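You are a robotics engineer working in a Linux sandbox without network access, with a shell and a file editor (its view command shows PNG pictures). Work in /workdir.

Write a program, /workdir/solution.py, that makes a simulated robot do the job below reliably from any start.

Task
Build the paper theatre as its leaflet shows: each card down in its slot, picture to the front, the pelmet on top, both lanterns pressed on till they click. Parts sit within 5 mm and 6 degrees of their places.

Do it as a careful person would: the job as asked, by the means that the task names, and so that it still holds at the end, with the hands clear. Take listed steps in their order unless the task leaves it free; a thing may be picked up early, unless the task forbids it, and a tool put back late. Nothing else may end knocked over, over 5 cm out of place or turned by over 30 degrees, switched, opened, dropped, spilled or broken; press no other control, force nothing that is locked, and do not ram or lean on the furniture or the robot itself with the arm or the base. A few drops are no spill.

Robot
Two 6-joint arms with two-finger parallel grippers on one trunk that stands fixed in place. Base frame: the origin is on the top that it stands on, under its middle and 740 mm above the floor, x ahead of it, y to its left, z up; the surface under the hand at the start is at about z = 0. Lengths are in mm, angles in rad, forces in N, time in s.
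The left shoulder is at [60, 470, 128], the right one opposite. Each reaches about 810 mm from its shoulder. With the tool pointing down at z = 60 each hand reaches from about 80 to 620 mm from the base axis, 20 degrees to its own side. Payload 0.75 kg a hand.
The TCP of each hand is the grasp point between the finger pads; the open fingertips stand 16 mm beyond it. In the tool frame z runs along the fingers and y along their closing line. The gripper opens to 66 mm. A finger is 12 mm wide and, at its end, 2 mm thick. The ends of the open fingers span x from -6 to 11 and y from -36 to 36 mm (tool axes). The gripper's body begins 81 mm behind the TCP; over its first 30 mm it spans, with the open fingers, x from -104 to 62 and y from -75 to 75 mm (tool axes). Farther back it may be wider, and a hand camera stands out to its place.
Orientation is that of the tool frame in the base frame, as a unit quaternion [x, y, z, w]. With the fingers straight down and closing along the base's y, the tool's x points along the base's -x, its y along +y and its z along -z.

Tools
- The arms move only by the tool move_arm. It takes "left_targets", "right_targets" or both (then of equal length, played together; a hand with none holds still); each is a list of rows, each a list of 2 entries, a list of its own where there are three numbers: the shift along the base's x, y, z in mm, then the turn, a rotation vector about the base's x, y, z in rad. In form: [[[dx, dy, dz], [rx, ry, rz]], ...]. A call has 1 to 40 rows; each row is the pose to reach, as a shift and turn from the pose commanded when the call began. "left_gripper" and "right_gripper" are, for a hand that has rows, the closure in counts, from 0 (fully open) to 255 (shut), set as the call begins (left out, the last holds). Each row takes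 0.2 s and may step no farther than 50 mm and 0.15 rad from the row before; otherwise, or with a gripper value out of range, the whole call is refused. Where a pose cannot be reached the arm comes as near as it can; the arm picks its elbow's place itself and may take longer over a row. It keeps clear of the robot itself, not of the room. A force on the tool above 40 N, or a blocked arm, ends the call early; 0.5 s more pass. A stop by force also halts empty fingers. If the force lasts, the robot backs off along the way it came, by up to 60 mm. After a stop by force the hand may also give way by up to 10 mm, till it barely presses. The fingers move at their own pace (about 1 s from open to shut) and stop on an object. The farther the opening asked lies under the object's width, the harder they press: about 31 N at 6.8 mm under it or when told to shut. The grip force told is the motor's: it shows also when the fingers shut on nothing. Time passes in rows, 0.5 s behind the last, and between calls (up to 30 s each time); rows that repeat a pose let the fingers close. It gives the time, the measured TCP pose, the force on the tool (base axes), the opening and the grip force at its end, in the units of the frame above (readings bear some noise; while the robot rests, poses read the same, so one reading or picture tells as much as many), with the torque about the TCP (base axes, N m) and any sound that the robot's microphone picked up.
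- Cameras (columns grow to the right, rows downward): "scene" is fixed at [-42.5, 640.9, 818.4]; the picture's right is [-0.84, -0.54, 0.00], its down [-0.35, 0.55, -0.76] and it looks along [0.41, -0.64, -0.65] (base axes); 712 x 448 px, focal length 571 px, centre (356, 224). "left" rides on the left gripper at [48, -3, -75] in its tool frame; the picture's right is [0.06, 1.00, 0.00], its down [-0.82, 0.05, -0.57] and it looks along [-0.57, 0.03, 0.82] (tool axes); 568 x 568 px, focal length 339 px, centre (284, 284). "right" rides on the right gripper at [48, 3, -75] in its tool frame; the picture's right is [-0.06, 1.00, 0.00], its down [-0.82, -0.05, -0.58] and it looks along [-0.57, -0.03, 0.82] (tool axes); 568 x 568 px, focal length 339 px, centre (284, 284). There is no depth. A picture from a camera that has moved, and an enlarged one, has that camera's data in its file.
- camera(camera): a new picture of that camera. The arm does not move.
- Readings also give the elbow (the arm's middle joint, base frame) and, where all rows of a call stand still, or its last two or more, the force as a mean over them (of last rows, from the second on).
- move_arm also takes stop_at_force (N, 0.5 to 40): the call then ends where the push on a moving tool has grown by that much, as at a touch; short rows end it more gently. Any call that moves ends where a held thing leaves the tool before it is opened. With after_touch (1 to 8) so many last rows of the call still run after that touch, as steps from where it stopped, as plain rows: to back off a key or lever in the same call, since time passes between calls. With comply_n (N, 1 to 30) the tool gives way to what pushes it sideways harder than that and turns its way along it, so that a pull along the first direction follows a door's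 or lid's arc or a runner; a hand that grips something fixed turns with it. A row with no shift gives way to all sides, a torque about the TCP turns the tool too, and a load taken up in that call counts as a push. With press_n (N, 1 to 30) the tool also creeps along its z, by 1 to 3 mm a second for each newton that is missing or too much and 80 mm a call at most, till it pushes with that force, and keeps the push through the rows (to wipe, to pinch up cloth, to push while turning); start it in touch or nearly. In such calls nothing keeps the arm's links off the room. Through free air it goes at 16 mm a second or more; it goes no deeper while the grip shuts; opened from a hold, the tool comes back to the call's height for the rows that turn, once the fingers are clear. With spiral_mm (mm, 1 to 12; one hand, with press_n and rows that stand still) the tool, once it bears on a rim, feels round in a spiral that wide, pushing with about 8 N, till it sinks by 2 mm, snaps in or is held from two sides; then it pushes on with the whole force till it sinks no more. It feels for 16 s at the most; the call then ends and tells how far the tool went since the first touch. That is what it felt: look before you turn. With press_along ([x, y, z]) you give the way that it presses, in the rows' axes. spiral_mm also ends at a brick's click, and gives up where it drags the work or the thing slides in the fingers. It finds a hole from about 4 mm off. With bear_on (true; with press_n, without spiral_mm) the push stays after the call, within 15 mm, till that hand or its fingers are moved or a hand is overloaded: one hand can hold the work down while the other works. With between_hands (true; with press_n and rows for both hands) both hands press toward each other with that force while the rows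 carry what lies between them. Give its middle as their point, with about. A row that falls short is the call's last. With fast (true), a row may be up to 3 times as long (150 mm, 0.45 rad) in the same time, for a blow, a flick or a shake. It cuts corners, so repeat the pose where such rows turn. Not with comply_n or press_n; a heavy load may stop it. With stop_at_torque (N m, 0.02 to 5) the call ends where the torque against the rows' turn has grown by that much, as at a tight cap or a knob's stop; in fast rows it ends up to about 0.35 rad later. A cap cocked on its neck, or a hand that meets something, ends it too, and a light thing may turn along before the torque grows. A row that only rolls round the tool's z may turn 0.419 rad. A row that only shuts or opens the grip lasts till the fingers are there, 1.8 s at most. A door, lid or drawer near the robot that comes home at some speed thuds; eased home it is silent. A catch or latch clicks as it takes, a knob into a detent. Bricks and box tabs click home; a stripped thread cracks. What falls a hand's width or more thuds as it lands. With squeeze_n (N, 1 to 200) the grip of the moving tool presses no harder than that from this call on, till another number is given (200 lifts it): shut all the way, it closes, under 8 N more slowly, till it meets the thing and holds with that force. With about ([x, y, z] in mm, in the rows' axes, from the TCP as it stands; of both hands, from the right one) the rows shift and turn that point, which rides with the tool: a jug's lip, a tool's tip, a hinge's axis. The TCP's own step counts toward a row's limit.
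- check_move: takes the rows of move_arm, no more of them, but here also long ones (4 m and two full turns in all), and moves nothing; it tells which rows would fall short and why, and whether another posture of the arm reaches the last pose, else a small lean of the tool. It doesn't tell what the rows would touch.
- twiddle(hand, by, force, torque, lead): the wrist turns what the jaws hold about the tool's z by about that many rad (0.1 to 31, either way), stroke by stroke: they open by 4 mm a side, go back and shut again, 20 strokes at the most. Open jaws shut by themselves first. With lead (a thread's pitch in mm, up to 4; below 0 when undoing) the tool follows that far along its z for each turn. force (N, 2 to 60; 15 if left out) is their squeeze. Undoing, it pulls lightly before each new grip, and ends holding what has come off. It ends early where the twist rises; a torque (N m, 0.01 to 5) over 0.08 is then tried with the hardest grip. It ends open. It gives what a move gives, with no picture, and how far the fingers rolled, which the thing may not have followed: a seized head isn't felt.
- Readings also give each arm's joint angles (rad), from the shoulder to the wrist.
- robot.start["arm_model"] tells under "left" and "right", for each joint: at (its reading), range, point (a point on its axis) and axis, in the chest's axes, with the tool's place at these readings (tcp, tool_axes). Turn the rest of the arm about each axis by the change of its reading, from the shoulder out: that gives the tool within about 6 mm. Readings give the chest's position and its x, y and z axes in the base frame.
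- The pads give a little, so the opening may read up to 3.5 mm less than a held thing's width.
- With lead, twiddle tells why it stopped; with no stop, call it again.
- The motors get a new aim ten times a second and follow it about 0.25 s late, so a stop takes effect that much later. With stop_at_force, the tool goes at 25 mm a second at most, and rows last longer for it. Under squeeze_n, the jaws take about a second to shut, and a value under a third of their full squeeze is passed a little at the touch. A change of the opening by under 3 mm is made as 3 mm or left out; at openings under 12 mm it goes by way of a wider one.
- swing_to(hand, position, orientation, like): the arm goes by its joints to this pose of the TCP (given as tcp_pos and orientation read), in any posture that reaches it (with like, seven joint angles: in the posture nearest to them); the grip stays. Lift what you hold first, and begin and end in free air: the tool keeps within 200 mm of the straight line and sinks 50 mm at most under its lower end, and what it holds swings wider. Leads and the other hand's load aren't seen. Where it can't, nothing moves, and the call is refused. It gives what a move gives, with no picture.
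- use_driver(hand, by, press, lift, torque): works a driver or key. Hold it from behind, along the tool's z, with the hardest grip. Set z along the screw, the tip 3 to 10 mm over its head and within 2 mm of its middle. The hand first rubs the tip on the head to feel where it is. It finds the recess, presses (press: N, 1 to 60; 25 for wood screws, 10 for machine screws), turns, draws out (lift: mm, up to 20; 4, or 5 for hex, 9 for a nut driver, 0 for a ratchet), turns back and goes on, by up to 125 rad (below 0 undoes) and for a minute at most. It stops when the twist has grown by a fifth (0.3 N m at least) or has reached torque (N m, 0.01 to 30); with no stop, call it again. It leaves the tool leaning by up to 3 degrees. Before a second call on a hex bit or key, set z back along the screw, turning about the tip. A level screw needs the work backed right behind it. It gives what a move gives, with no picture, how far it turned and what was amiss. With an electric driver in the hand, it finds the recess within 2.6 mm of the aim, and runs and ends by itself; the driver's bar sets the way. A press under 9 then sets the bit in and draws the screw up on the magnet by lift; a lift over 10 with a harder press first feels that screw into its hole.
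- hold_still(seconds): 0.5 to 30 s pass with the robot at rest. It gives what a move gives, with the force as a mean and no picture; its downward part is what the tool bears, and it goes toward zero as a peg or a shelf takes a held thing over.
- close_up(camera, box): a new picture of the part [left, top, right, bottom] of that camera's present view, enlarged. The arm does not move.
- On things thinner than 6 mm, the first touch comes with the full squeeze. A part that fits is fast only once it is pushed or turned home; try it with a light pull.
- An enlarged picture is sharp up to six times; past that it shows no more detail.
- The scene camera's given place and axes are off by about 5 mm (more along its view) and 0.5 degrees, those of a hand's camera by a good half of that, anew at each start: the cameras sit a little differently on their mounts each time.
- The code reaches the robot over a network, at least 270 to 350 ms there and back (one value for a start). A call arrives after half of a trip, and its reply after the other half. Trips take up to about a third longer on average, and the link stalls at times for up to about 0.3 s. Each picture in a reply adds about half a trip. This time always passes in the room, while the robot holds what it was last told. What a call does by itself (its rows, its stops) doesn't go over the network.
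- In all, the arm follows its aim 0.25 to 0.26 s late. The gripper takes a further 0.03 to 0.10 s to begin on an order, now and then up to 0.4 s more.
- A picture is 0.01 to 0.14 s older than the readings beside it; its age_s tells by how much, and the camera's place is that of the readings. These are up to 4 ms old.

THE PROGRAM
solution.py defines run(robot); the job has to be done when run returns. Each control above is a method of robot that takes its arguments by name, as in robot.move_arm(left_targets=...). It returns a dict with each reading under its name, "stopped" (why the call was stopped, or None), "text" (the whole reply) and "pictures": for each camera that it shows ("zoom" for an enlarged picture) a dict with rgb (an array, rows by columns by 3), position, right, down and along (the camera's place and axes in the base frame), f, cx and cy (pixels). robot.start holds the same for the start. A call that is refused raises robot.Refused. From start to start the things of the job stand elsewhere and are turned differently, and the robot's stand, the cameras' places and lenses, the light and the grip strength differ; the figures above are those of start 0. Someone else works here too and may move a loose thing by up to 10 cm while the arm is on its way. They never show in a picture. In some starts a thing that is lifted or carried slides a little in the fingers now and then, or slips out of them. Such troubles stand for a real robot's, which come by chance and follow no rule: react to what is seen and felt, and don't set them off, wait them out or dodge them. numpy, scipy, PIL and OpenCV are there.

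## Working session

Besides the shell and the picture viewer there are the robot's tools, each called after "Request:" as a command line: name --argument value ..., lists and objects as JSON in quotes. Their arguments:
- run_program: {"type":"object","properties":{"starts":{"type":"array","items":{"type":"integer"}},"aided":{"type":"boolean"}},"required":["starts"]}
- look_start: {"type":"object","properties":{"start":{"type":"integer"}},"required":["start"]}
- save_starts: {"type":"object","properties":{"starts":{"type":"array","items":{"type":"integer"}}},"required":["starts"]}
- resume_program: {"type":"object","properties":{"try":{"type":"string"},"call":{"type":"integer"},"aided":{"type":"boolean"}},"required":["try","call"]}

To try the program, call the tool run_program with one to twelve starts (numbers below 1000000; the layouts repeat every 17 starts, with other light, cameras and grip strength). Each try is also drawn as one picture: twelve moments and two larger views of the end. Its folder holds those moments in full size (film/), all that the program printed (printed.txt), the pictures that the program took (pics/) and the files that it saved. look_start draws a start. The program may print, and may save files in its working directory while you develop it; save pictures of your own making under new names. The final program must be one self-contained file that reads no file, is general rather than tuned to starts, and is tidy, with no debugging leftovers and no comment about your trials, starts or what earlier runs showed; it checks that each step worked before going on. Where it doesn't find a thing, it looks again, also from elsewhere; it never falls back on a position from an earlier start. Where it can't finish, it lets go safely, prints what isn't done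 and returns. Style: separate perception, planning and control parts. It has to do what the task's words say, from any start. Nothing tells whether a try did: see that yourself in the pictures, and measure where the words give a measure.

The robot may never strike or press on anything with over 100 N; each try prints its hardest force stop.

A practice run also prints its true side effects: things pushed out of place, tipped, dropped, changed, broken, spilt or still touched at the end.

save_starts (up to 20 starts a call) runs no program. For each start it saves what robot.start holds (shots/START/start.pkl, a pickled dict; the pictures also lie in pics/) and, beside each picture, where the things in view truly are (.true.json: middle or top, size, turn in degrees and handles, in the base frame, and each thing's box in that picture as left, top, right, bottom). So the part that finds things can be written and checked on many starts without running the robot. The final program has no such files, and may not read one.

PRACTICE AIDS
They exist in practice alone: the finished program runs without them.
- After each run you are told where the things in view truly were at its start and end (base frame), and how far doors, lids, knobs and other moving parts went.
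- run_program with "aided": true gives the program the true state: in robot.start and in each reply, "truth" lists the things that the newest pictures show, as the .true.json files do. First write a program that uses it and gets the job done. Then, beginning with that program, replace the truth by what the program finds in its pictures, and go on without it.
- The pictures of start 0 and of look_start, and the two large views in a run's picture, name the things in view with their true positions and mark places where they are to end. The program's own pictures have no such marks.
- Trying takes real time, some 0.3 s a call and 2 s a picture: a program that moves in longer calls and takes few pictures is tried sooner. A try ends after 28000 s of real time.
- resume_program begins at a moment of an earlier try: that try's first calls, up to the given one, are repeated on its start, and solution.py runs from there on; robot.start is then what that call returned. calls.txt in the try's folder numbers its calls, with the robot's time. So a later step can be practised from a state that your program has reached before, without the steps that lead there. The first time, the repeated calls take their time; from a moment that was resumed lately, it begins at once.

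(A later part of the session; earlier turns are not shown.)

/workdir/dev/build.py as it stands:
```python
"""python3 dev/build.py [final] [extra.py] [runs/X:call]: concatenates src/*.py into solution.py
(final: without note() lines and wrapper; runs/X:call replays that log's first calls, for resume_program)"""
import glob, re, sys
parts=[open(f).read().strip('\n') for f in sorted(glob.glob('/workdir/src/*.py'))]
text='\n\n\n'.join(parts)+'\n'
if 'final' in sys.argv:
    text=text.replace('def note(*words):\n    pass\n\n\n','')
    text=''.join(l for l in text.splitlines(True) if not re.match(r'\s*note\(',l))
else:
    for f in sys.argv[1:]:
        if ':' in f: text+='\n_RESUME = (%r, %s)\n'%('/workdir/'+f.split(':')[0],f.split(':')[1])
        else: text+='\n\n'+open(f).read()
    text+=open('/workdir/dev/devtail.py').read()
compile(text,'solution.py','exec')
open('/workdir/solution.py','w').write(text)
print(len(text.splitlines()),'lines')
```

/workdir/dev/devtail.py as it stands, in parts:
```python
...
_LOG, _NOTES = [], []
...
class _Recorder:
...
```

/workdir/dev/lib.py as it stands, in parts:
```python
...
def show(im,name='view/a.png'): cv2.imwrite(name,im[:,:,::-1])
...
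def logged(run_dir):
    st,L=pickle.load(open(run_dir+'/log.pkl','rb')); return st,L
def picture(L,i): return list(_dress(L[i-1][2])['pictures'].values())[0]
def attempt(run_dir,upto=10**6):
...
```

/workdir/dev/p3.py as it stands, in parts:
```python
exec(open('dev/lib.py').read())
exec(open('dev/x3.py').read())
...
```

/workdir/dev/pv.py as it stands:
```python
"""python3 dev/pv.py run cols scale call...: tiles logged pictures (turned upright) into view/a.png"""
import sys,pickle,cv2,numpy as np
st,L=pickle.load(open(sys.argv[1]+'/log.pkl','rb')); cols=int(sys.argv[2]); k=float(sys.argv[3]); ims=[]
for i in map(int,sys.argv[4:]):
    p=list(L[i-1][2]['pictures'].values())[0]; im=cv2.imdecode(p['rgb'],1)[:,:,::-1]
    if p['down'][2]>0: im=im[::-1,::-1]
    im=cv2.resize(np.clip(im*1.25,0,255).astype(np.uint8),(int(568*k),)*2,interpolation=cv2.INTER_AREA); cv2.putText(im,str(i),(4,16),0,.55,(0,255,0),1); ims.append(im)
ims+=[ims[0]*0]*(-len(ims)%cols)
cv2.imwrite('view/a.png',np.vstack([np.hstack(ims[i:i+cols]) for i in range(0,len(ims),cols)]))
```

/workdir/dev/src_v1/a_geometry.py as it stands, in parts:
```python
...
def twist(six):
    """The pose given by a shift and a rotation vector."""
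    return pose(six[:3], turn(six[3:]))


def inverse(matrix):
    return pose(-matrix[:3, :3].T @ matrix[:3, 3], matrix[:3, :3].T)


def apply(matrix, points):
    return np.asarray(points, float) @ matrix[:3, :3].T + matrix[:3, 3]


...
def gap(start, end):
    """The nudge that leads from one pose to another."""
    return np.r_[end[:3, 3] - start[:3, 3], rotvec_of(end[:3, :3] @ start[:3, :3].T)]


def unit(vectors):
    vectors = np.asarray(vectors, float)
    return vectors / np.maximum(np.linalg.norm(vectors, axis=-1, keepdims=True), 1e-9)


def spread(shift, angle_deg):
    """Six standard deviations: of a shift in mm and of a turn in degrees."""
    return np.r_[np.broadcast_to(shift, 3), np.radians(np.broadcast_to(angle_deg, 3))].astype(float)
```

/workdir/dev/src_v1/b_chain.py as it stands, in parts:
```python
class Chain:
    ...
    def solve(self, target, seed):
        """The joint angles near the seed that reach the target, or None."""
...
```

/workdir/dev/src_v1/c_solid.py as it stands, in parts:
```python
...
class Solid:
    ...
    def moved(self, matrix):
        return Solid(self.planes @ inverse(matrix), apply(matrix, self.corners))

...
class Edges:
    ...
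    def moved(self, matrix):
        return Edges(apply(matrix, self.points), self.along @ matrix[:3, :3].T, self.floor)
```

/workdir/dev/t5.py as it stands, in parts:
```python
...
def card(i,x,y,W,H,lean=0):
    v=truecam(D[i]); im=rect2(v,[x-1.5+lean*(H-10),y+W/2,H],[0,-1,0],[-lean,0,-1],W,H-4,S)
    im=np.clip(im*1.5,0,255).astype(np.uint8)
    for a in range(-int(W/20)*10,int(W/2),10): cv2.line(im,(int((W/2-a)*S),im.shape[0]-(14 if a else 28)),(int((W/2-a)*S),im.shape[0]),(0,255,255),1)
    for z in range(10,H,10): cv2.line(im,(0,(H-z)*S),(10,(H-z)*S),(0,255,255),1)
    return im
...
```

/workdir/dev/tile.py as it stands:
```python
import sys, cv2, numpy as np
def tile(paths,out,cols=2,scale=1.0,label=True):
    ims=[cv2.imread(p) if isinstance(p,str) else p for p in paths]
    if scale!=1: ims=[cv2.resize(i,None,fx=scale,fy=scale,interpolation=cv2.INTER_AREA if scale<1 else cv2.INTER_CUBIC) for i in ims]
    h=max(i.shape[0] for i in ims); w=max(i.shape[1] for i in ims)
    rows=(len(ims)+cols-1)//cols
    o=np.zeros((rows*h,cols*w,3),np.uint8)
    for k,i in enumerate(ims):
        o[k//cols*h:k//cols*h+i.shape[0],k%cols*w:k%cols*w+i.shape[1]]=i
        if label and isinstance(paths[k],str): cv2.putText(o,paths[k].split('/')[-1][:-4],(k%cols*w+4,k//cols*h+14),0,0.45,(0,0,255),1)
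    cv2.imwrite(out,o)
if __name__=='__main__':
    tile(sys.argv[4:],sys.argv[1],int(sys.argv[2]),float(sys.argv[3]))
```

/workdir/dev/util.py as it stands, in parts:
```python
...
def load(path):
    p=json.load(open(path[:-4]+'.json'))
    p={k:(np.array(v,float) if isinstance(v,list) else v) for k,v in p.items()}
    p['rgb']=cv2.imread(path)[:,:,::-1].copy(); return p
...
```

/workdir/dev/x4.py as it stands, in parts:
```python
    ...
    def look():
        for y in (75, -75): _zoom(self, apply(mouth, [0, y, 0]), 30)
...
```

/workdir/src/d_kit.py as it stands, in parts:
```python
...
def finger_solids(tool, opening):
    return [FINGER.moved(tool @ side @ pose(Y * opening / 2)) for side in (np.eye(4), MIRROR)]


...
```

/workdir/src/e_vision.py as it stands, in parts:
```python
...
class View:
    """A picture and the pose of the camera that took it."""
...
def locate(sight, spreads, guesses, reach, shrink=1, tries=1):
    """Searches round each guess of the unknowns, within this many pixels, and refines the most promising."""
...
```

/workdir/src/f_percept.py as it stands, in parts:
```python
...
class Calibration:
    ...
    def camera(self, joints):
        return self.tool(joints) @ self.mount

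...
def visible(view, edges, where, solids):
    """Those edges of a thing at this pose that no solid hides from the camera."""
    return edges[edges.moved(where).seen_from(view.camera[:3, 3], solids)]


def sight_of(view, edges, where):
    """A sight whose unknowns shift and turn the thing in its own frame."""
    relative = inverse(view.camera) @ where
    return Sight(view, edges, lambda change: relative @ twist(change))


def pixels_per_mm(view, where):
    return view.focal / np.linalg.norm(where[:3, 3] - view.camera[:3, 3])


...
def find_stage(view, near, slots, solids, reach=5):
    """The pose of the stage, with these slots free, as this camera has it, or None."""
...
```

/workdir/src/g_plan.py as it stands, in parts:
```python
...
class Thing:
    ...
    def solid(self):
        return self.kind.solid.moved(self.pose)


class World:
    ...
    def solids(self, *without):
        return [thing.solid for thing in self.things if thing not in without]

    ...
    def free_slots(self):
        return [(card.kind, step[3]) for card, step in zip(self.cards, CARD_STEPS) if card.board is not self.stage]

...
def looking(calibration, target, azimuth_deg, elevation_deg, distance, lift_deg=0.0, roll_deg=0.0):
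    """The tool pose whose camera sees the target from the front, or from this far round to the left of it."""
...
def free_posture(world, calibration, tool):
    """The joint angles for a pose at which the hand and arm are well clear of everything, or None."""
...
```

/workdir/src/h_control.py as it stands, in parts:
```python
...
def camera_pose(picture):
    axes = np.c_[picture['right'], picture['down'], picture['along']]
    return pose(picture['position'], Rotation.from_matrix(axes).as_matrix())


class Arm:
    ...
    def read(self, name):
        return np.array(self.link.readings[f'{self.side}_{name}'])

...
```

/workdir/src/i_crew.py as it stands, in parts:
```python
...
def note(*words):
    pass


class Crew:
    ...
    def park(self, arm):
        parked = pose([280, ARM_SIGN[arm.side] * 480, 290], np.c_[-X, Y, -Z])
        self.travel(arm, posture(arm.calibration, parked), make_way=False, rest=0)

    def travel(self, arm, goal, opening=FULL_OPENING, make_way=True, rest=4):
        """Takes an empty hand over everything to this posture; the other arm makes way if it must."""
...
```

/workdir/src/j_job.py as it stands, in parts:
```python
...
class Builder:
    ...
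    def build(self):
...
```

```bash
cd /workdir && for s in 2 4 5 6 14 15; do echo == $s; sed -n '/plan pelmet/,$p' runs/024_start$s/notes.txt | grep -E "AT |PELMET|home|placed" | sed 's/  */ /g' | cut -c1-112 ; done; sed -n '/plan pelmet/,$p' runs/024_start4/notes.txt | sed 's/  */ /g' | sed -n '/gripped/,$p' | head -48 | cut -c1-100
```

```text
== 2
[259] AT 0 leans [0.36 0.29] [-0.24 1. 5.98] [ 0.19 0.06 -0.1 ]
[267] home [-0.87 -0.09 1.13 0.2 -0.16 0.2 ]
[267] PELMET 0 True [ -0.84 -0.03 -10.87]
[283] AT 8 leans [0.52 0.43] [-3.88 -1.29 6.12] [ 0.02 0.3 -0.66]
[308] home [ 1.29 0.12 0.79 -0.24 -0.26 0.28]
[308] PELMET 8 True [ 1.34 0.05 -11.21]
[320] AT 14 leans [0.39 0.27] [-2.89 -0.41 5.46] [ 0.19 -0.04 -0.07]
[343] home [ 3.18 0.73 11.35 -0.34 -0.69 -0.31]
[343] PELMET 14 False [ 3.33 0.6 -0.65]
[356] AT 8 leans [-1.95 0.42] [-3.69 -0.17 6.61] [ 0. -0.27 -0.2 ]
[382] home [ 1.67 0.08 6.77 -4.7 -0.36 -0.06]
[382] PELMET 8 False [ 1.72 -0.94 -5.18]
[402] AT 5 leans [-0.77 2.53] [-3.29 -0.39 6.58] [ 0.14 0.13 -0.01]
[427] home [ 2.06 -0.13 0.22 1.9 -0.09 -0.54]
[427] PELMET 5 True [ 2.08 0.28 -11.77]
[432] placed pelmet [-0.01 -2.95 -1.95 0.4 0.66 -0.01] 0.23
== 4
[386] AT 0 leans [2.75 0.24] [0.44 0.24 6.25] [ 0.12 0.12 -0.06]
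[395] home [ 1.11 2.68 9.06 4.79 -0.69 -0.15]
[395] PELMET 0 False [ 1.32 3.66 -2.9 ]
[409] AT 8 leans [-1.73 -0.06] [-3.69 -0.31 5.72] [-0.34 -0.1 -0.25]
[433] home [ 1.05 -0.9 0.7 -0.37 -0.7 -0.02]
[433] PELMET 8 True [ 1.18 -1. -11.3 ]
[447] AT 14 leans [0.33 0.4 ] [-3.72 0.39 5.71] [-0.61 0.01 -0.46]
[468] home [ 1.87 -1.54 11.99 -0.31 -0.7 -0.02]
[468] PELMET 14 False [ 1.98 -1.64 -0.01]
[481] AT 8 leans [2.73 2.56] [-3.81 0.06 6.92] [-0.28 0.27 0.07]
[506] home [ 0.7 -0.46 -1.13 1.99 -0.2 -0.24]
[506] PELMET 8 True [ 0.74 -0.06 -13.12]
[519] AT 5 leans [2.69 2.5 ] [-3.77 -0.3 6.24] [-0.16 -0.04 0.11]
[544] home [ 0.87 -0.58 -0.45 2.04 -0.22 -0.24]
[544] PELMET 5 True [ 0.91 -0.16 -12.44]
[549] placed pelmet [-0.03 1.83 -1.41 -0.05 0.38 0. ] 0.20
== 5
[335] AT 0 leans [0.52 0.34] [0.57 0.31 5.64] [ 0.36 -0.08 -0.27]
[343] home [-0.15 0.43 0.95 -0.48 0.09 0.25]
[343] PELMET 0 True [ -0.17 0.33 -11.05]
[355] AT 8 leans [ 0.17 -1.7 ] [-2.84 -0.37 6.95] [ 0.16 -0.04 -0.08]
[378] home [ 1.07 0.92 7.83 -4.83 -0.38 -0.05]
[378] PELMET 8 False [ 1.15 -0.09 -4.13]
[391] AT 14 leans [ 0.04 -0.51] [-3.61 -1.05 5.8 ] [-0.15 -0.05 -0.21]
[416] home [ 1.57 2.22 -0.4 13.96 0.16 -0.41]
[416] PELMET 14 False [ 1.53 5.13 -12.04]
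[432] AT 8 leans [2.2 2.19] [-3.34 -0.96 6.35] [ 0.14 0.22 -0.19]
[454] home [ 0.8 -0.79 0.47 1.52 0.21 0.19]
[454] PELMET 8 True [ 0.75 -0.48 -11.52]
[468] AT 5 leans [ 1.43 -0.14] [-3.93 0.28 6.24] [-0.21 -0.31 -0.22]
[491] home [ 0.82 -0.74 -0.84 1.34 0.17 -0.12]
[491] PELMET 5 True [ 0.77 -0.49 -12.84]
[496] placed pelmet [ 0.07 -1.93 0.14 0.8 -0.31 -0. ] 0.19
== 6
[248] AT 0 leans [ 1.74 -0.19] [0.4 0.81 5.34] [-0.02 0.19 -0.01]
[256] home [ 1.58 1.14 11.56 -0.33 -1.35 -0.1 ]
[256] PELMET 0 False [ 1.84 1.1 -0.44]
[269] AT 8 leans [-0.86 -2.01] [-3.57 0. 5.59] [-0.32 0.18 -0.14]
[292] home [ 0.97 0.35 0.79 0.12 -0.08 -0.52]
[292] PELMET 8 True [ 0.98 0.38 -11.21]
[305] AT 14 leans [1.57 0.28] [-3.76 0.31 6.99] [-0.39 0.41 -0.6 ]
[332] home [ 1.42 -2.26 0.46 -11.93 -0.23 -0.11]
[332] PELMET 14 False [ 1.52 -4.74 -11.28]
[345] AT 8 leans [2.04 2.27] [-3.7 -0.02 7.28] [-0.55 0.31 -0.2 ]
[369] home [ 2.02 0.8 0.37 0.89 -0.55 -0.13]
[369] PELMET 8 True [ 2.11 1.04 -11.63]
[383] AT 5 leans [1.8 1.92] [-3.96 0.68 6.47] [-0.63 0.47 0.03]
[407] home [ 0.4 -0.36 -1.46 0.87 -0.23 -0.39]
[407] PELMET 5 True [ 0.45 -0.17 -13.46]
[412] placed pelmet [ 0.07 4.22 1.18 -0.21 0.16 -0. ] 0.22
== 14
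[335] AT 0 leans [ 0.22 -2.16] [-0.01 0.67 5.5 ] [ 0.07 -0.02 0.17]
[343] home [-0.3 0.16 0.18 -0.03 -0.08 -0.29]
[343] PELMET 0 True [ -0.28 0.16 -11.82]
[356] AT 8 leans [-0.13 -0.24] [-3.17 0.01 5.63] [-0.12 0.01 -0.19]
[379] home [ 0.89 0.07 -0.11 -0.21 -0.02 0.16]
[379] PELMET 8 True [ 0.89 0. -12.11]
[393] AT 14 leans [ 0.28 -1.66] [-3.74 -0. 7.05] [-0.22 0.12 0.26]
[415] home [ 3.66 -0.43 11.98 -0.27 -0.39 -0.06]
[415] PELMET 14 False [ 3.73 -0.56 -0.02]
[428] AT 8 leans [ 0.27 -2.17] [-2.94 -0.17 6.24] [-0.22 0.29 -0.15]
[453] home [ 2.38 1.29 8.35 4.53 -0.54 -0.54]
[453] PELMET 8 False [ 2.55 2.19 -3.61]
[466] AT 5 leans [ 0.17 -1.39] [-3.41 -0.16 6.86] [-0.07 0.19 0.05]
[489] home [ 1.24 1.38 7.55 -4.84 -0.97 0.05]
[489] PELMET 5 False [ 1.46 0.34 -4.41]
[502] AT 14 leans [-0.25 -0.05] [-3.27 0.06 6.95] [-0.29 0.15 -0.27]
[527] home [ 0.93 1.58 -1.72 15.11 0.22 0.01]
[527] PELMET 14 False [ 0.99 4.7 -13.3 ]
[544] AT 8 leans [ 1.65 -0.27] [-3.21 -0.75 5.85] [-0.25 0.25 0.08]
[568] home [ 1.65 0.19 -0.47 2.39 -0.08 -0.23]
[568] PELMET 8 True [ 1.7 0.63 -12.46]
[573] placed pelmet [-0.04 1.13 2.26 -0.04 0.5 0.01] 0.29
== 15
[239] AT 0 leans [0.36 0.12] [0.31 0.58 7.27] [0.14 0.42 0.05]
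[248] home [-0.85 -0.48 0.67 0.27 -0.65 0.04]
[248] PELMET 0 True [ -0.71 -0.43 -11.32]
[263] AT 8 leans [ 0.75 -1.51] [-2.91 -2.08 4.68] [-0.03 0.03 -0.27]
[286] home [ 1.04 0.2 0.26 -0.13 0.13 -0.13]
[286] PELMET 8 True [ 1.01 0.19 -11.74]
[298] AT 14 leans [ 0.16 -2.01] [-3.14 0.08 6.57] [-0.08 -0.09 -0.19]
[322] home [ 1.21 0.04 0.75 -0.44 0.04 -0.65]
[322] PELMET 14 True [ 1.2 -0.04 -11.25]
[335] AT 8 leans [0.58 0.28] [-3.38 -0.71 5.32] [-0.1 -0.02 -0.06]
[358] home [ 2.24 0.5 6.79 -4.51 -0.34 0.04]
[358] PELMET 8 False [ 2.31 -0.42 -5.17]
[371] AT 5 leans [ 0.16 -0. ] [-3.5 -0.27 6.35] [ 0.22 0.14 -0.08]
[397] home [ 1.18 2.52 0.93 12.36 -0.13 -0.22]
[397] PELMET 5 False [ 1.17 5.11 -10.79]
[410] AT 14 leans [ 0.43 -0.6 ] [-3.33 0.16 6.2 ] [0.03 0.04 0.2 ]
[434] home [ 1.23 2.36 0.96 12.28 0.38 -1.02]
[434] PELMET 14 False [ 1.23 4.91 -10.76]
[448] AT 8 leans [ 1.6 -0.34] [-3.32 0.07 6.93] [-0.11 -0.09 -0.03]
[472] home [ 1.14 2.36 -0.94 13.94 0.15 -0.08]
[472] PELMET 8 False [ 1.24 5.24 -12.58]
[376] gripped 10.10 [ 0.47 0.09 -0.16 0.46 -1.06 0.46]
[379] plane [ 0.2 -0.97 0.03] 0.68 278
[380] stage [-0.24 0.08 -1.76 0.06 0.06 0.17] 0.81 147
[382] own [-0.6 0.37 -0.47 -0.01 0.04 0.04] 0.93 212
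[383] held [ 0. -1.06 1.61 -0.32 0. 0. ] 0.98
[386] trim [-0.44 -0.25 -2.25 0.12 0.12 -0.06]
[386] AT 0 leans [2.75 0.24] [0.44 0.24 6.25] [ 0.12 0.12 -0.06]
[387] lower [ 0.43 -0.06 6.76] 0.00 [-0.4 2.2 5.5]
[388] lower [0.91 1.01 5.16] 1.85 [ 1.2 2.7 10. ]
[389] lower [0.73 0.44 1.75] 1.89 [1.5 1.5 9.6]
[390] lower [ 0.66 -0.11 1.32] 4.21 [ 3.8 7.9 18. ]
[393] lower [1.01 0.14 8.7 ] 3.33 [ 2.5 2.3 20.1]
[394] lower [1.31 0.53 8.68] 6.75 [ 4.5 6.5 27.2]
[395] held [ 0. 2.36 -0.16 3.78 0. -0. ] 0.96
[395] home [ 1.11 2.68 9.06 4.79 -0.69 -0.15]
[395] PELMET 0 False [ 1.32 3.66 -2.9 ]
[400] plane [ 0.4 0.31 -0.4 ] 0.58 288
[401] stage [-0.01 0.28 -1.98 0.01 0.09 -0.06] 0.85 144
[403] own [-0.71 0.38 -0.42 -0.02 0.02 0.07] 0.92 195
[404] held [ 0. -3.06 -0.11 -0.71 0. -0. ] 0.96
[407] trim [ 0.53 -0.42 -5.11 -0.26 -0.18 -0.28]
[408] trim [ 0.85 0.17 -2.1 -0.26 -0.18 -0.25]
[409] trim [ 0.29 0.31 -1.72 -0.34 -0.1 -0.25]
[409] AT 8 leans [-1.73 -0.06] [-3.69 -0.31 5.72] [-0.34 -0.1 -0.25]
[410] lower [-0.07 0.02 8.16] 0.00 [ 3.3 12.8 3.8]
[411] lower [-0.04 -0.62 5.46] 0.00 [ 3.6 13. 4.1]
[412] lower [ 0.09 -0.66 2.37] 0.00 [ 4.2 11. 4.4]
[413] lower [ 0.54 -0.4 0.62] 0.00 [4.5 8.8 3.9]
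[416] drag [-2.45 -0.18 -3.88] [0.1 7.1 3.3]
[417] drag [-0.65 -0.56 -3.87] [-0.6 4.4 1.6]
[418] drag [ 1.57 -1.45 -3.76] [-0.9 0.2 -0.3]
[419] drag [ 2.87 -1.72 -3.85] [-3.6 -4. -0.9]
[420] drag [ 3.96 -1.48 -3.73] [-3.3 -7.7 -2.1]
[421] drag [ 6.51 -1.36 -3.08] [ -5.3 -11.7 -3.5]
[424] untilt [ 4.9 1.07 -2.67] [-1.44 8.36 -0.01]
[425] untilt [ 1.37 0.12 -2.32] [-1.93 6.36 -0.25]
[426] untilt [ 0.64 0.39 -2.24] [-1.83 3.07 0.03]
[429] lower [1.28 1.22 8.6 ] 0.00 [0.6 1.9 6.1]
[430] lower [0.99 0.75 5.39] 0.00 [0.5 2.4 5. ]
[431] lower [0.73 0.01 2.56] 0.62 [0.1 2.3 8.3]
[432] lower [1.16 0.84 0.24] 1.75 [ 1.1 0.9 10.6]
[433] held [-0. -1.25 0.02 -2.67 0. 0. ] 0.96
[433] home [ 1.05 -0.9 0.7 -0.37 -0.7 -0.02]
[433] PELMET 8 True [ 1.18 -1. -11.3 ]
[438] plane [0. 0.03 0.26] 0.59 275
[439] stage [-0.01 -0.01 -1.76 0.06 0.13 0.03] 0.83 149
[441] own [-0.77 0.3 -0.46 -0.02 0.03 0.04] 0.93 210
[442] held [-0. 0.95 -0.48 0.23 0. -0. ] 0.98
```

```bash
cd /workdir && python3 - <<'E'
exec(open('dev/lib.py').read())
ims=[]
for r,cs in (('024_start4',(391,392,434,435,507,508)),('024_start14',(340,341,344,345,569,570))):
    st,L=logged('runs/'+r)
    for c in cs:
        if not L[c-1][2].get('pictures'): print(r,c,'none',[i+1 for i in range(c-4,c+4) if L[i][2].get('pictures')]); continue
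        p=picture(L,c); im=p['rgb']
        if p['down'][2]>0: im=im[::-1,::-1]
        im=cv2.resize(np.clip(im*1.3,0,255).astype(np.uint8),(330,330),interpolation=cv2.INTER_AREA); cv2.putText(im,f'{r[4:]} {c}',(4,16),0,.5,(0,255,0)); ims.append(im)
ims+=[ims[0]*0]*(-len(ims)%4)
show(np.vstack([np.hstack(ims[i:i+4]) for i in range(0,len(ims),4)]))
E
```

```text
024_start14 340 none [338, 339, 343, 344]
024_start14 341 none [338, 339, 343, 344, 345]
```

View /workdir/view/a.png

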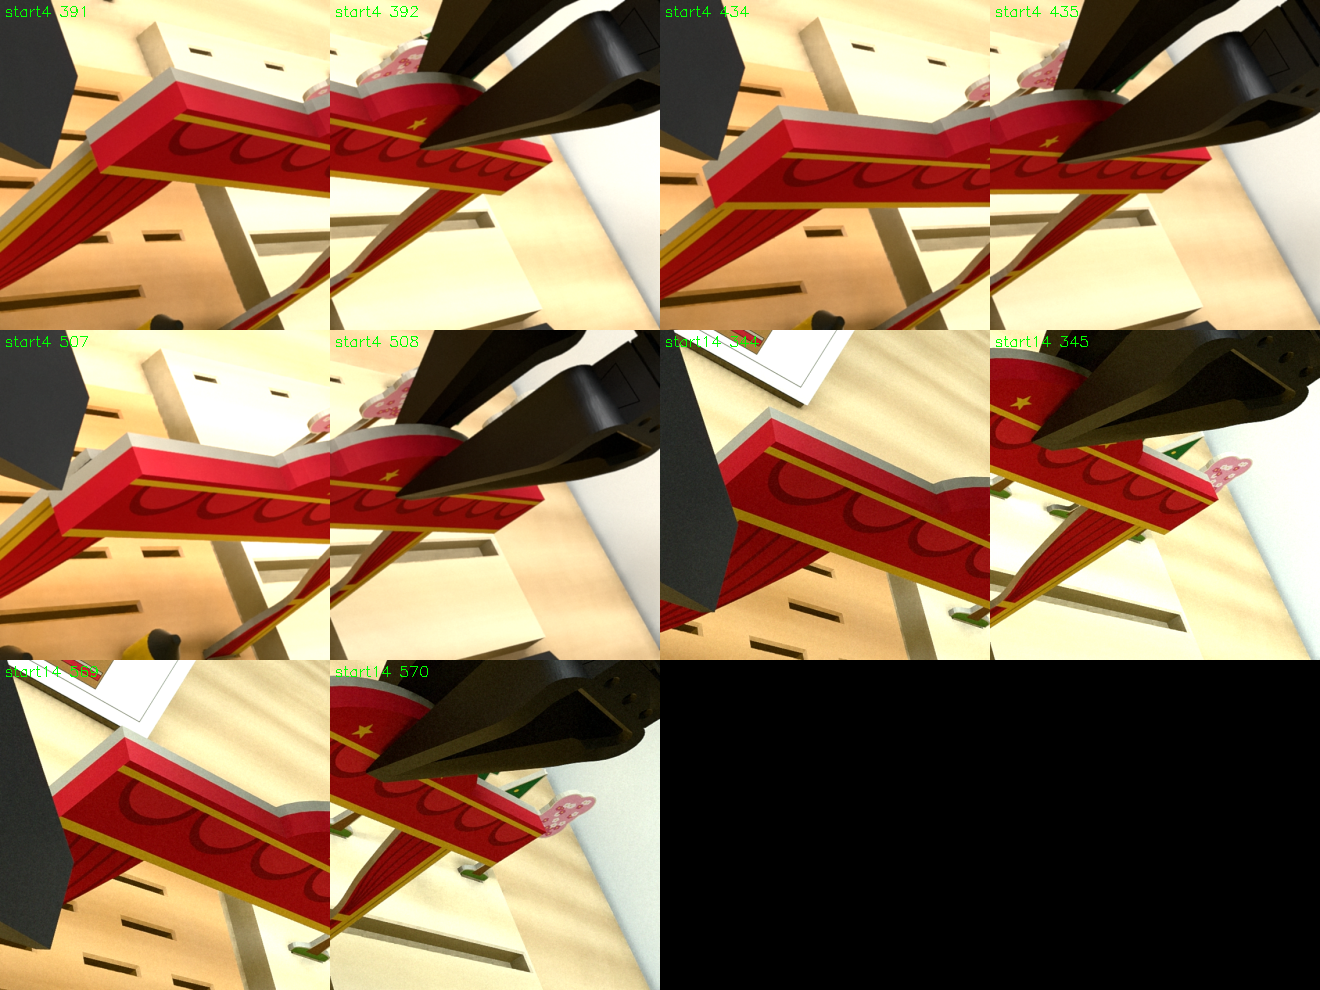

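```bash
cd /workdir && for s in 2 5 14 15 6; do echo == $s; sed -n '/AT 0/,/PELMET 0/p' runs/024_start$s/notes.txt | grep -v "home\|PELMET"| sed 's/  */ /g' | cut -c1-90; done; grep -h "placed.*curtain" runs/024_start*/notes.txt | sed 's/  */ /g'; python3 - <<'E'
exec(open('dev/lib.py').read())
st,L=logged('runs/022_start1'); print([(i+1,n) for i,(n,a,r) in enumerate(L) if r.get('pictures')][-12:])
E
```

```text
== 2
[259] AT 0 leans [0.36 0.29] [-0.24 1. 5.98] [ 0.19 0.06 -0.1 ]
[260] lower [-0.09 1.64 6.13] 0.00 [ 8.1 19.4 5.1]
[261] lower [-0.37 1.22 2.03] 0.00 [ 8. 20.4 4.4]
[262] lower [-0.67 0.4 -1.14] 0.00 [ 8.2 19.5 5.6]
[265] lower [-0.66 0.3 1.73] 0.00 [ 7.9 20.7 3.2]
[266] lower [-0.84 0.6 0.2 ] 0.00 [ 7.6 17.6 5.3]
[267] held [ 0. -0.64 0.43 -0.01 -0. -0. ] 0.98
== 5
[335] AT 0 leans [0.52 0.34] [0.57 0.31 5.64] [ 0.36 -0.08 -0.27]
[336] lower [0.13 0.43 5.22] 0.00 [2.8 3.9 7.9]
[337] lower [0.16 0.05 0.94] 0.00 [1.3 4.4 7. ]
[338] lower [ 0.39 0.49 -1.47] 0.00 [1.3 4.6 8. ]
[341] lower [-0.16 -0.49 0.89] 0.00 [2.5 5.1 6.8]
[342] lower [-0.17 0. 0.45] 0.00 [1.6 2.9 7.1]
[343] held [ 0. 0.35 0. -0.12 0. -0. ] 0.97
== 14
[335] AT 0 leans [ 0.22 -2.16] [-0.01 0.67 5.5 ] [ 0.07 -0.02 0.17]
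[336] lower [-0.21 0.46 4.39] 0.00 [ 1.4 -1.3 4.3]
[337] lower [-0.64 0.29 0.41] 0.00 [3.3 5.4 7.2]
[340] lower [-0.93 0.15 4.2 ] 0.00 [1.5 4.8 6.7]
[341] lower [-0.45 0.57 0.87] 0.00 [0.7 4.3 6.7]
[342] lower [-0.3 0.92 0.25] 1.25 [ 1. 4.5 10.7]
[343] held [-0. -0.73 -0.56 -0.18 -0. 0. ] 0.96
== 15
[239] AT 0 leans [0.36 0.12] [0.31 0.58 7.27] [0.14 0.42 0.05]
[240] lower [-0.09 0.9 8.14] 0.00 [ 9.6 16.8 3.6]
[241] lower [-0.08 0.71 5.06] 0.00 [ 7.5 15.8 4.3]
[242] lower [-0.32 0.52 1.63] 0.00 [ 7.9 14.8 4.7]
[243] lower [-0.53 0.33 -0.47] 0.00 [ 7. 13.3 4.1]
[246] lower [-0.59 0.09 4.33] 0.00 [ 6.1 12.7 4.3]
[247] lower [-0.71 -0.51 0.53] 0.00 [ 7.8 14.1 5. ]
[248] held [ 0. 0.09 -0.35 -0. -0. 0. ] 0.97
== 6
[248] AT 0 leans [ 1.74 -0.19] [0.4 0.81 5.34] [-0.02 0.19 -0.01]
[249] lower [0.25 0.73 6.34] 0.00 [2.6 2.1 6.9]
[250] lower [0.43 1.22 4.81] 2.04 [ 3.8 6.5 14.3]
[251] lower [1.2 1.72 4.56] 5.37 [ 6. 9. 20.9]
[254] lower [ 1.69 2.22 12.13] 3.64 [ 6.1 7.7 24.1]
[255] lower [ 1.86 2.32 11.9 ] 7.00 [ 5.2 9.6 26.4]
[256] held [ 0. -0.81 -0.81 -2.21 0. -0. ] 0.96
[274] placed left curtain [-0.02 0.4 -0.09 -0.04 0.39 -0.02] 0.99
[308] placed right curtain [-0.01 -0.05 0.91 0.81 0.15 0. ] 0.97
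[177] placed left curtain [-0.01 0.58 -0.18 0.32 -0.06 -0.02] 0.99
[213] placed right curtain [-0.02 -1.85 0.18 0.68 0.05 0.04] 0.93
[199] placed left curtain [-0.02 0.27 0.31 0.86 0.13 -0.02] 0.98
[232] placed right curtain [ 0.01 -1.55 -0.28 -0.95 0.04 -0.01] 0.95
[328] placed left curtain [-0.01 -0.25 -0.78 0.15 2.71 -0.01] 0.98
[361] placed right curtain [ 0.01 -1.67 0.1 0.73 0.33 0.02] 0.90
[277] placed left curtain [-0.01 -0.13 0.08 -0.06 0.27 -0.01] 0.99
[309] placed right curtain [-0.01 -1.76 -0.19 0.81 0.39 0.04] 0.87
[181] placed left curtain [-0.02 -0.26 1.28 -0.23 2.21 -0.02] 0.91
[221] placed right curtain [ 0. 0.07 1.33 -0.03 2.48 0.01] 0.99
[(23, 'camera'), (25, 'camera'), (28, 'camera'), (30, 'camera'), (32, 'camera'), (34, 'camera'), (36, 'camera'), (38, 'camera'), (49, 'close_up'), (51, 'close_up'), (53, 'close_up'), (55, 'close_up')]
```

```bash
cd /workdir && cp -r src dev/src_024 && cat > dev/x5.py <<'E'
def _after(builder, frames):
    crew, world = builder.crew, builder.world
    left = crew.arms['left']
    crew.park(crew.arms['right'])
    target = apply(world.stage.pose, [-60, 0, 70])
    corners = np.vstack([c.solid.corners for c in world.cards[-2:]])
    for az, el in ((90, 25), (82, 25), (74, 25), (90, 42), (82, 42), (74, 42)):
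        for d in (300, 340, 380, 420):
            q = free_posture(world, left.calibration, looking(left.calibration, target, az, el, d, 8))
            if q is not None: break
        note('VIEW', az, el, d, q is not None)
        if q is None: continue
        crew.travel(left, q)
        left.look(); left.look(corners + 10 * unit(corners - corners.mean(0)))
E
cat dev/x4.py dev/x5.py > dev/xx.py; python3 dev/build.py dev/xx.py runs/024_start4:361; sed -n 358,364p runs/024_start4/calls.txt
```

```text
1981 lines
358 630.9 s close_up
359 632.6 s move_arm
360 634.5 s move_arm
361 634.8 s close_up
362 637.6 s move_arm
363 640.3 s move_arm
364 642.1 s move_arm
```

Request:
resume_program --try "024_start4" --call 361

```text
start 4: the program ran to its end; ended at 635 s after 0 calls; force stops 0; side effects: none; picture: runs/025_start4/film.png
truly, at the start (base frame, mm): flower bed card middle [184.0, 78.0, 21.0], turned -90.0 degrees; goose card middle [234.0, 8.0, 37.0], turned -90.0 degrees; owl card middle [234.0, 148.0, 40.0], turned -90.0 degrees; cake card middle [234.0, 78.0, 45.0], turned -90.0 degrees; hills card middle [289.0, 78.0, 37.0], turned -90.0 degrees; night sky card middle [356.0, 78.0, 69.0], turned -90.0 degrees; blossom tree card middle [288.0, -328.0, 57.0], turned -90.0 degrees; blossom tree card middle [291.0, -468.0, 57.0], turned -90.0 degrees; fir tree card middle [288.0, -398.0, 60.0], turned -90.0 degrees; fir tree card middle [353.0, -473.0, 60.0], turned -90.0 degrees; curtain card middle [352.0, -400.0, 71.0], turned -90.0 degrees; curtain card middle [356.0, -315.0, 71.0], turned -90.0 degrees; red pelmet middle [234.0, -398.0, 25.0], turned -90.0 degrees; yellow lantern middle [187.0, -350.0, 27.0], turned -111.0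 degrees; yellow lantern middle [188.0, -436.0, 24.0], turned 177.0 degrees; album leaflet middle [563.0, 500.0, 133.0], turned -90.0 degrees
truly, at the end (base frame, mm): flower bed card middle [184.0, 78.0, 21.0], turned -90.0 degrees; goose card middle [234.0, 8.0, 37.0], turned -90.0 degrees; owl card middle [234.0, 148.0, 40.0], turned -90.0 degrees; cake card middle [234.0, 78.0, 45.0], turned -90.0 degrees; hills card middle [289.0, 78.0, 37.0], turned -90.0 degrees; night sky card middle [356.0, 78.0, 69.0], turned -90.0 degrees; blossom tree card middle [288.0, -328.0, 57.0], turned -90.0 degrees; blossom tree card middle [291.0, -468.0, 57.0], turned -90.0 degrees; fir tree card middle [288.0, -398.0, 60.0], turned -90.0 degrees; fir tree card middle [353.0, -473.0, 60.0], turned -90.0 degrees; curtain card middle [192.0, -83.0, 77.0], turned -90.0 degrees; curtain card middle [189.0, -233.0, 77.0], turned -90.0 degrees; red pelmet middle [234.0, -398.0, 25.0], turned -90.0 degrees; yellow lantern middle [189.0, -125.0, 33.0], turned -50.0 degrees; yellow lantern middle [189.0, -193.0, 33.0], turned 156.0 degrees; theatre stage middle [249.0, -159.0, 15.0], turned -90.0 degrees
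ning))
    ~~~~~~~~~^^^^^^^^^^^^^^^^^^^^^^^^^^^^^^^^^^^^^^^^^
  File "solution.py", line 1285, in drive
    reply = self.send(aims + aims[-1:] * rest, **options)
  File "solution.py", line 1261, in send
    reply = self.link.call('move_arm', **{f'{self.side}_targets': targets}, **options)
  File "solution.py", line 1184, in call
    reply = getattr(self.robot, name)(**arguments)
  File "solution.py", line 1959, in call
    raise _EndOfLog()
<run_path>._EndOfLog

During handling of the above exception, another exception occurred:

Traceback (most recent call last):
  File "solution.py", line 1976, in run
    _after(frames['build']['self'], frames)
           ~~~~~~^^^^^^^^^
KeyError: 'build'
```

```bash
cd /workdir && sed -i "s/_after(frames\['build'\]\['self'\], frames)/_after((frames.get('build') or frames['_build'])['self'], frames)/" dev/devtail.py && python3 dev/build.py dev/xx.py runs/024_start4:361
```

```text
1981 lines
```

Request:
resume_program --try "024_start4" --call 361

```text
start 4: the program ran to its end; ended at 688 s after 19 calls; force stops 0; side effects: none; picture: runs/026_start4/film.png
truly, at the start (base frame, mm): flower bed card middle [184.0, 78.0, 21.0], turned -90.0 degrees; goose card middle [234.0, 8.0, 37.0], turned -90.0 degrees; owl card middle [234.0, 148.0, 40.0], turned -90.0 degrees; cake card middle [234.0, 78.0, 45.0], turned -90.0 degrees; hills card middle [289.0, 78.0, 37.0], turned -90.0 degrees; night sky card middle [356.0, 78.0, 69.0], turned -90.0 degrees; blossom tree card middle [288.0, -328.0, 57.0], turned -90.0 degrees; blossom tree card middle [291.0, -468.0, 57.0], turned -90.0 degrees; fir tree card middle [288.0, -398.0, 60.0], turned -90.0 degrees; fir tree card middle [353.0, -473.0,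 60.0], turned -90.0 degrees; curtain card middle [352.0, -400.0, 71.0], turned -90.0 degrees; curtain card middle [356.0, -315.0, 71.0], turned -90.0 degrees; red pelmet middle [234.0, -398.0, 25.0], turned -90.0 degrees; yellow lantern middle [187.0, -350.0, 27.0], turned -111.0 degrees; yellow lantern middle [188.0, -436.0, 24.0], turned 177.0 degrees; album leaflet middle [563.0, 500.0, 133.0], turned -90.0 degrees
truly, at the end (base frame, mm): flower bed card middle [184.0, 78.0, 21.0], turned -90.0 degrees; goose card middle [234.0, 8.0, 37.0], turned -90.0 degrees; owl card middle [234.0, 148.0, 40.0], turned -90.0 degrees; cake card middle [234.0, 78.0, 45.0], turned -90.0 degrees; hills card middle [289.0, 78.0, 37.0], turned -90.0 degrees; night sky card middle [356.0, 78.0, 69.0], turned -90.0 degrees; blossom tree card middle [288.0, -328.0, 57.0], turned -90.0 degrees; blossom tree card middle [291.0, -468.0, 57.0], turned -90.0 degrees; fir tree card middle [288.0, -398.0, 60.0], turned -90.0 degrees; fir tree card middle [353.0, -473.0, 60.0], turned -90.0 degrees; curtain card middle [192.0, -83.0, 77.0], turned -90.0 degrees; curtain card middle [189.0, -234.0, 77.0], turned -90.0 degrees; red pelmet middle [234.0, -398.0, 25.0], turned -90.0 degrees; yellow lantern middle [189.0, -125.0, 33.0], turned -50.0 degrees; yellow lantern middle [189.0, -193.0, 33.0], turned 156.0 degrees; paper rosette middle [174.0, 265.0, 11.0], turned -90.0 degrees
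```

```bash
cd /workdir; grep -E "VIEW|DIFFERS" runs/026_start4/notes.txt; python3 dev/pv.py runs/026_start4 4 0.6 $(python3 -c "
import pickle
st,L=pickle.load(open('runs/026_start4/log.pkl','rb')); I=[i+1 for i,e in enumerate(L) if i>=361 and e[2].get('pictures')]; print(*(I[:1]+I[1::2]+I[-2:-1]))")
```

```text
[362] VIEW 90 25 300 True
[365] VIEW 82 25 300 True
[368] VIEW 74 25 300 True
[371] VIEW 90 42 300 True
[374] VIEW 82 42 300 True
[377] VIEW 74 42 380 True
```

View /workdir/view/a.png

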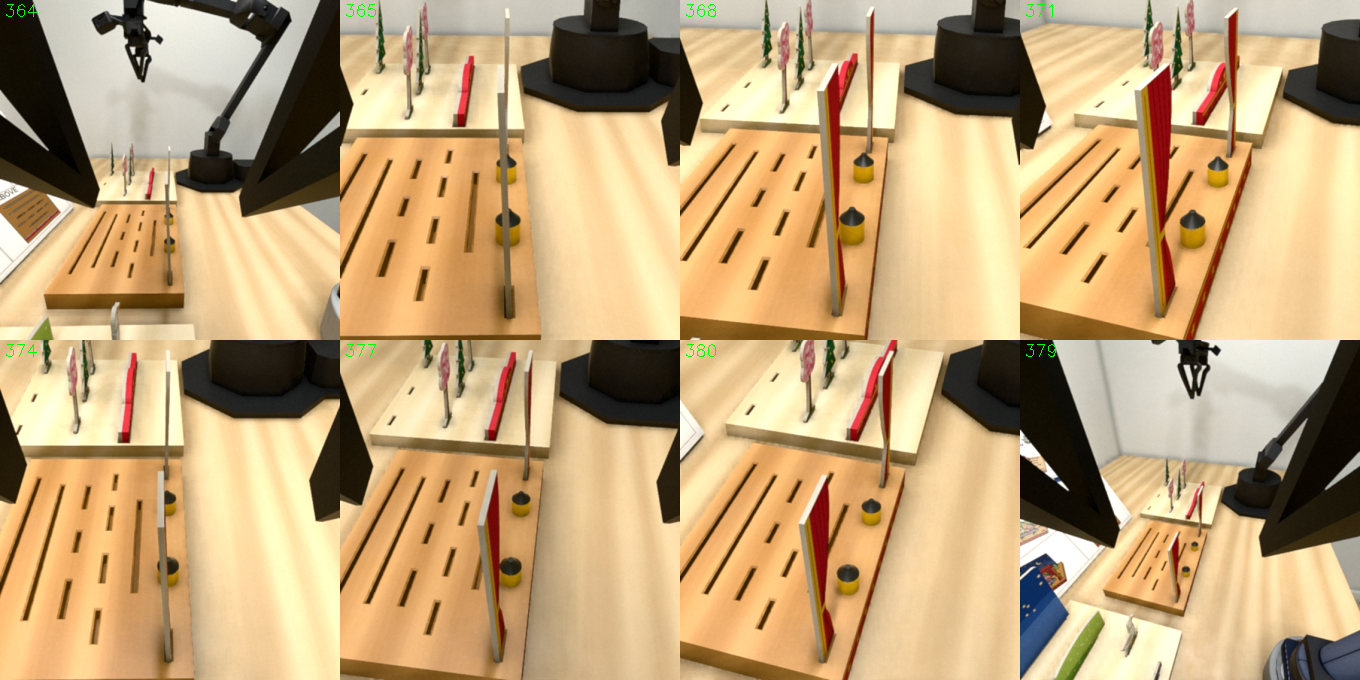

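```bash
cd /workdir && cat > dev/p4.py <<'E'
exec(open('dev/lib.py').read())
exec(open('dev/x4.py').read())
_LOG.clear(); rec=_Recorder(None,('runs/026_start4',361)); b=Builder(rec)
try: b.build()
except _EndOfLog: pass
crew,world=b.crew,b.world; left=crew.arms['left']; st,L=logged('runs/026_start4')
def view_at(i):
    p=picture(L,i); j=left.chain.solve(camera_pose(p)@inverse(left.told_mount),np.array([e[2] for e in L[:i] if 'left_tcp_pos' in e[2]][-1]['left_joint angles'])[left.chain.moving])
    return View(p,left.calibration.camera(j)),left.calibration.tool(j)
def fit(view,card,near,solids):
    edges=visible(view,card.edges,near,solids)
    guesses=[np.r_[0,0,0,0,lean,0] for lean in np.radians(np.arange(-3,3.1,.5))]
    f=locate(sight_of(view,edges,near),spread([.6,1,.5],[.5,2,.7]),guesses,2*pixels_per_mm(view,near))
    return near@twist(f.unknowns),f
pickle.dump(1,open('/tmp/x','wb'))
for i in (364,367,370,373,376,379):
    full,tool=view_at(i); zoom,_=view_at(i+1); fing=finger_solids(tool,66)
    s=find_stage(full,world.stage.pose,world.free_slots(),world.solids(world.stage)+fing)
    out=[]
    for c in world.cards[-2:]:
        near=s@c.local; w,f=fit(zoom,c.kind,near,fing+[o.kind.solid.moved(s@o.local) for o in world.cards[-2:] if o is not c])
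        out.append(f'{apply(inverse(near)@w,c.kind.grips[0]+Z*20)-c.kind.grips[0]-Z*20} {f.unknowns*[1,1,1,57,57,57]} {f.shares[0]:.2f}')
    print(i,gap(world.stage.pose,s)[:3],*out,sep='\n    ')
E
python3 dev/p4.py
```

```text
364
    [-1.03  0.74 -0.2 ]
    [ 5.2  -0.06 -0.09] [ 0.36 -0.01  0.    0.02  2.27 -0.26] 0.50
    [-0.51  0.21 -0.1 ] [-0.91  0.14 -0.1  -0.04  0.14 -1.05] 0.52
367
    [-0.5  -0.22 -0.84]
    [ 5.79 -0.45  0.23] [ 0.1  -0.09  0.38  0.18  2.64  0.33] 0.97
    [-0.09 -0.47  0.36] [-0.73  0.    0.34  0.22  0.33  0.86] 0.88
370
    [-0.09 -0.61 -1.14]
    [ 5.78 -0.09  0.54] [-0.06  0.32  0.7   0.19  2.72  0.15] 0.99
    [-0.03 -1.36  0.53] [-1.27  0.55  0.47  0.9   0.62  1.07] 0.96
373
    [-1.05  0.56  0.03]
    [ 5.29  1.73 -0.29] [ 0.1   0.94 -0.21 -0.37  2.43 -0.14] 0.76
    [1.14 0.15 0.  ] [ 0.43  0.28  0.    0.04  0.12 -5.11] 0.56
376
    [-0.65  0.08 -1.14]
    [ 5.36  0.01 -0.22] [ 0.03 -0.32 -0.12 -0.15  2.48  0.43] 0.98
    [-0.38  0.56 -0.17] [-0.69  0.47 -0.16 -0.04  0.18  0.79] 0.83
379
    [ 0.21 -0.43 -1.62]
    [ 5.48  0.29 -0.24] [ 0.16  0.01 -0.13 -0.12  2.48  0.28] 0.97
    [-0.43 -0.68 -0.29] [-1.09  0.58 -0.33  0.59  0.34  0.75] 0.96
```

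```bash
cd /workdir && sed -n '1,/gripped/p' runs/024_start2/notes.txt | grep -v "lower\|-0\.[0-9][0-9]$" | sed 's/  */ /g' | cut -c1-100; python3 dev/pv.py runs/024_start2 3 0.75 $(python3 -c "
import pickle
st,L=pickle.load(open('runs/024_start2/log.pkl','rb')); I=[i+1 for i,e in enumerate(L) if 37<=i<56 and e[2].get('pictures')]; print(*I[:3])")
```

```text
[17] calibrate right [286.86 -57.41 22. ] [3.17 2.45 2.69 1.85 3.31 2.48 2.9 ]
[33] calibrate left [295.9 -60.68 22. ] [2.55 5.35 5.04 2.1 3.56 5.01 6.52]
[35] rack 0 [305.34 180.79 16.84] 0.88
[37] rack 1 [ 307.12 -296.04 16.4 ] 0.81
[39] lantern [ 222.91 -373.98 23. ] [0. 0. 1.] 0.79
[39] lantern [ 207.75 -249.74 24. ] [ 0.32 -0.95 0. ] 0.82
[39] lantern [ 204.7 -250.06 24. ] [0.97 0.25 0. ] 0.78
[39] plan lantern right tilt 0.00 56.00
[43] MISHAP a lantern is not where it was
[47] lantern [ 227.22 -309.58 23. ] [0. 0. 1.] 0.77
[47] plan lantern right tilt 0.00 56.00
[51] sighted [-0.29 -0.17 0. ] 0.86
[63] gripped 14.80 [ 0.36 0.22 1.48 0.03 0.03 -0.29]
```

View /workdir/view/a.png

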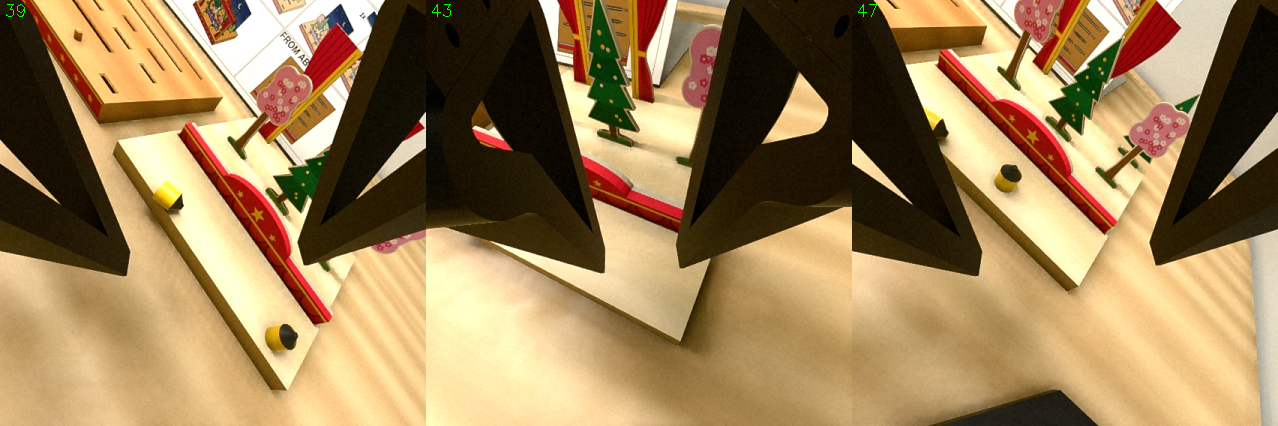

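```bash
cd /workdir && for s in 2 4 5 6 14 15; do grep -B12 "placed.*curtain" runs/024_start$s/notes.txt | grep -E "home|placed|stroke" | sed 's/  */ /g' | awk '/stroke/{n++;next} /home/{h=$0} /placed/{print n+0, h, "|", $0; n=0}' | sed "s/^/$s: /; s/placed//; s/curtain//" | cut -c1-130; done; grep -h " held " runs/024_start*/notes.txt | sed 's/  */ /g' | awk '{print}' | head -0
```

```text
2: 0 [196] home [-0.45 0.45 0.26 0.7 -0.29 0.02] | [199]  left  [-0.02 0.27 0.31 0.86 0.13 -0.02] 0.98
2: 0 [229] home [-0.32 -1.08 1.14 -0.54 -0.1 0.19] | [232]  right  [ 0.01 -1.55 -0.28 -0.95 0.04 -0.01] 0.95
4: 0 [325] home [-0.51 -0.04 -0.62 -0.21 -0.1 -0.19] | [328]  left  [-0.01 -0.25 -0.78 0.15 2.71 -0.01] 0.98
4: 0 [358] home [ 0.45 -2.43 -0.13 -1.18 -0.18 -0.05] | [361]  right  [ 0.01 -1.67 0.1 0.73 0.33 0.02] 0.90
5: 0 [274] home [ 0.51 -0.86 1.01 0.33 -0.62 0.06] | [277]  left  [-0.01 -0.13 0.08 -0.06 0.27 -0.01] 0.99
5: 0 [306] home [-0. -1.12 -0.19 -0.21 -0.09 0.43] | [309]  right  [-0.01 -1.76 -0.19 0.81 0.39 0.04] 0.87
6: 0 [178] home [-0.02 -0.56 0.1 -0.2 -0.12 0.15] | [181]  left  [-0.02 -0.26 1.28 -0.23 2.21 -0.02] 0.91
6: 0 [218] home [ 0.05 -0.24 0.73 -0.48 0.23 0.03] | [221]  right  [ 0. 0.07 1.33 -0.03 2.48 0.01] 0.99
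14: 0 [271] home [-0.03 0.17 -0.3 0.61 -0.78 -0.01] | [274]  left  [-0.02 0.4 -0.09 -0.04 0.39 -0.02] 0.99
14: 0 [305] home [ 0.48 -0.32 0.29 -0.63 0.09 -0.14] | [308]  right  [-0.01 -0.05 0.91 0.81 0.15 0. ] 0.97
15: 0 [174] home [-0.42 0.73 0.22 1.06 -0.42 0.26] | [177]  left  [-0.01 0.58 -0.18 0.32 -0.06 -0.02] 0.99
15: 0 [210] home [ 0.59 -2.31 1.16 -0.86 0.16 0.03] | [213]  right  [-0.02 -1.85 0.18 0.68 0.05 0.04] 0.93
```

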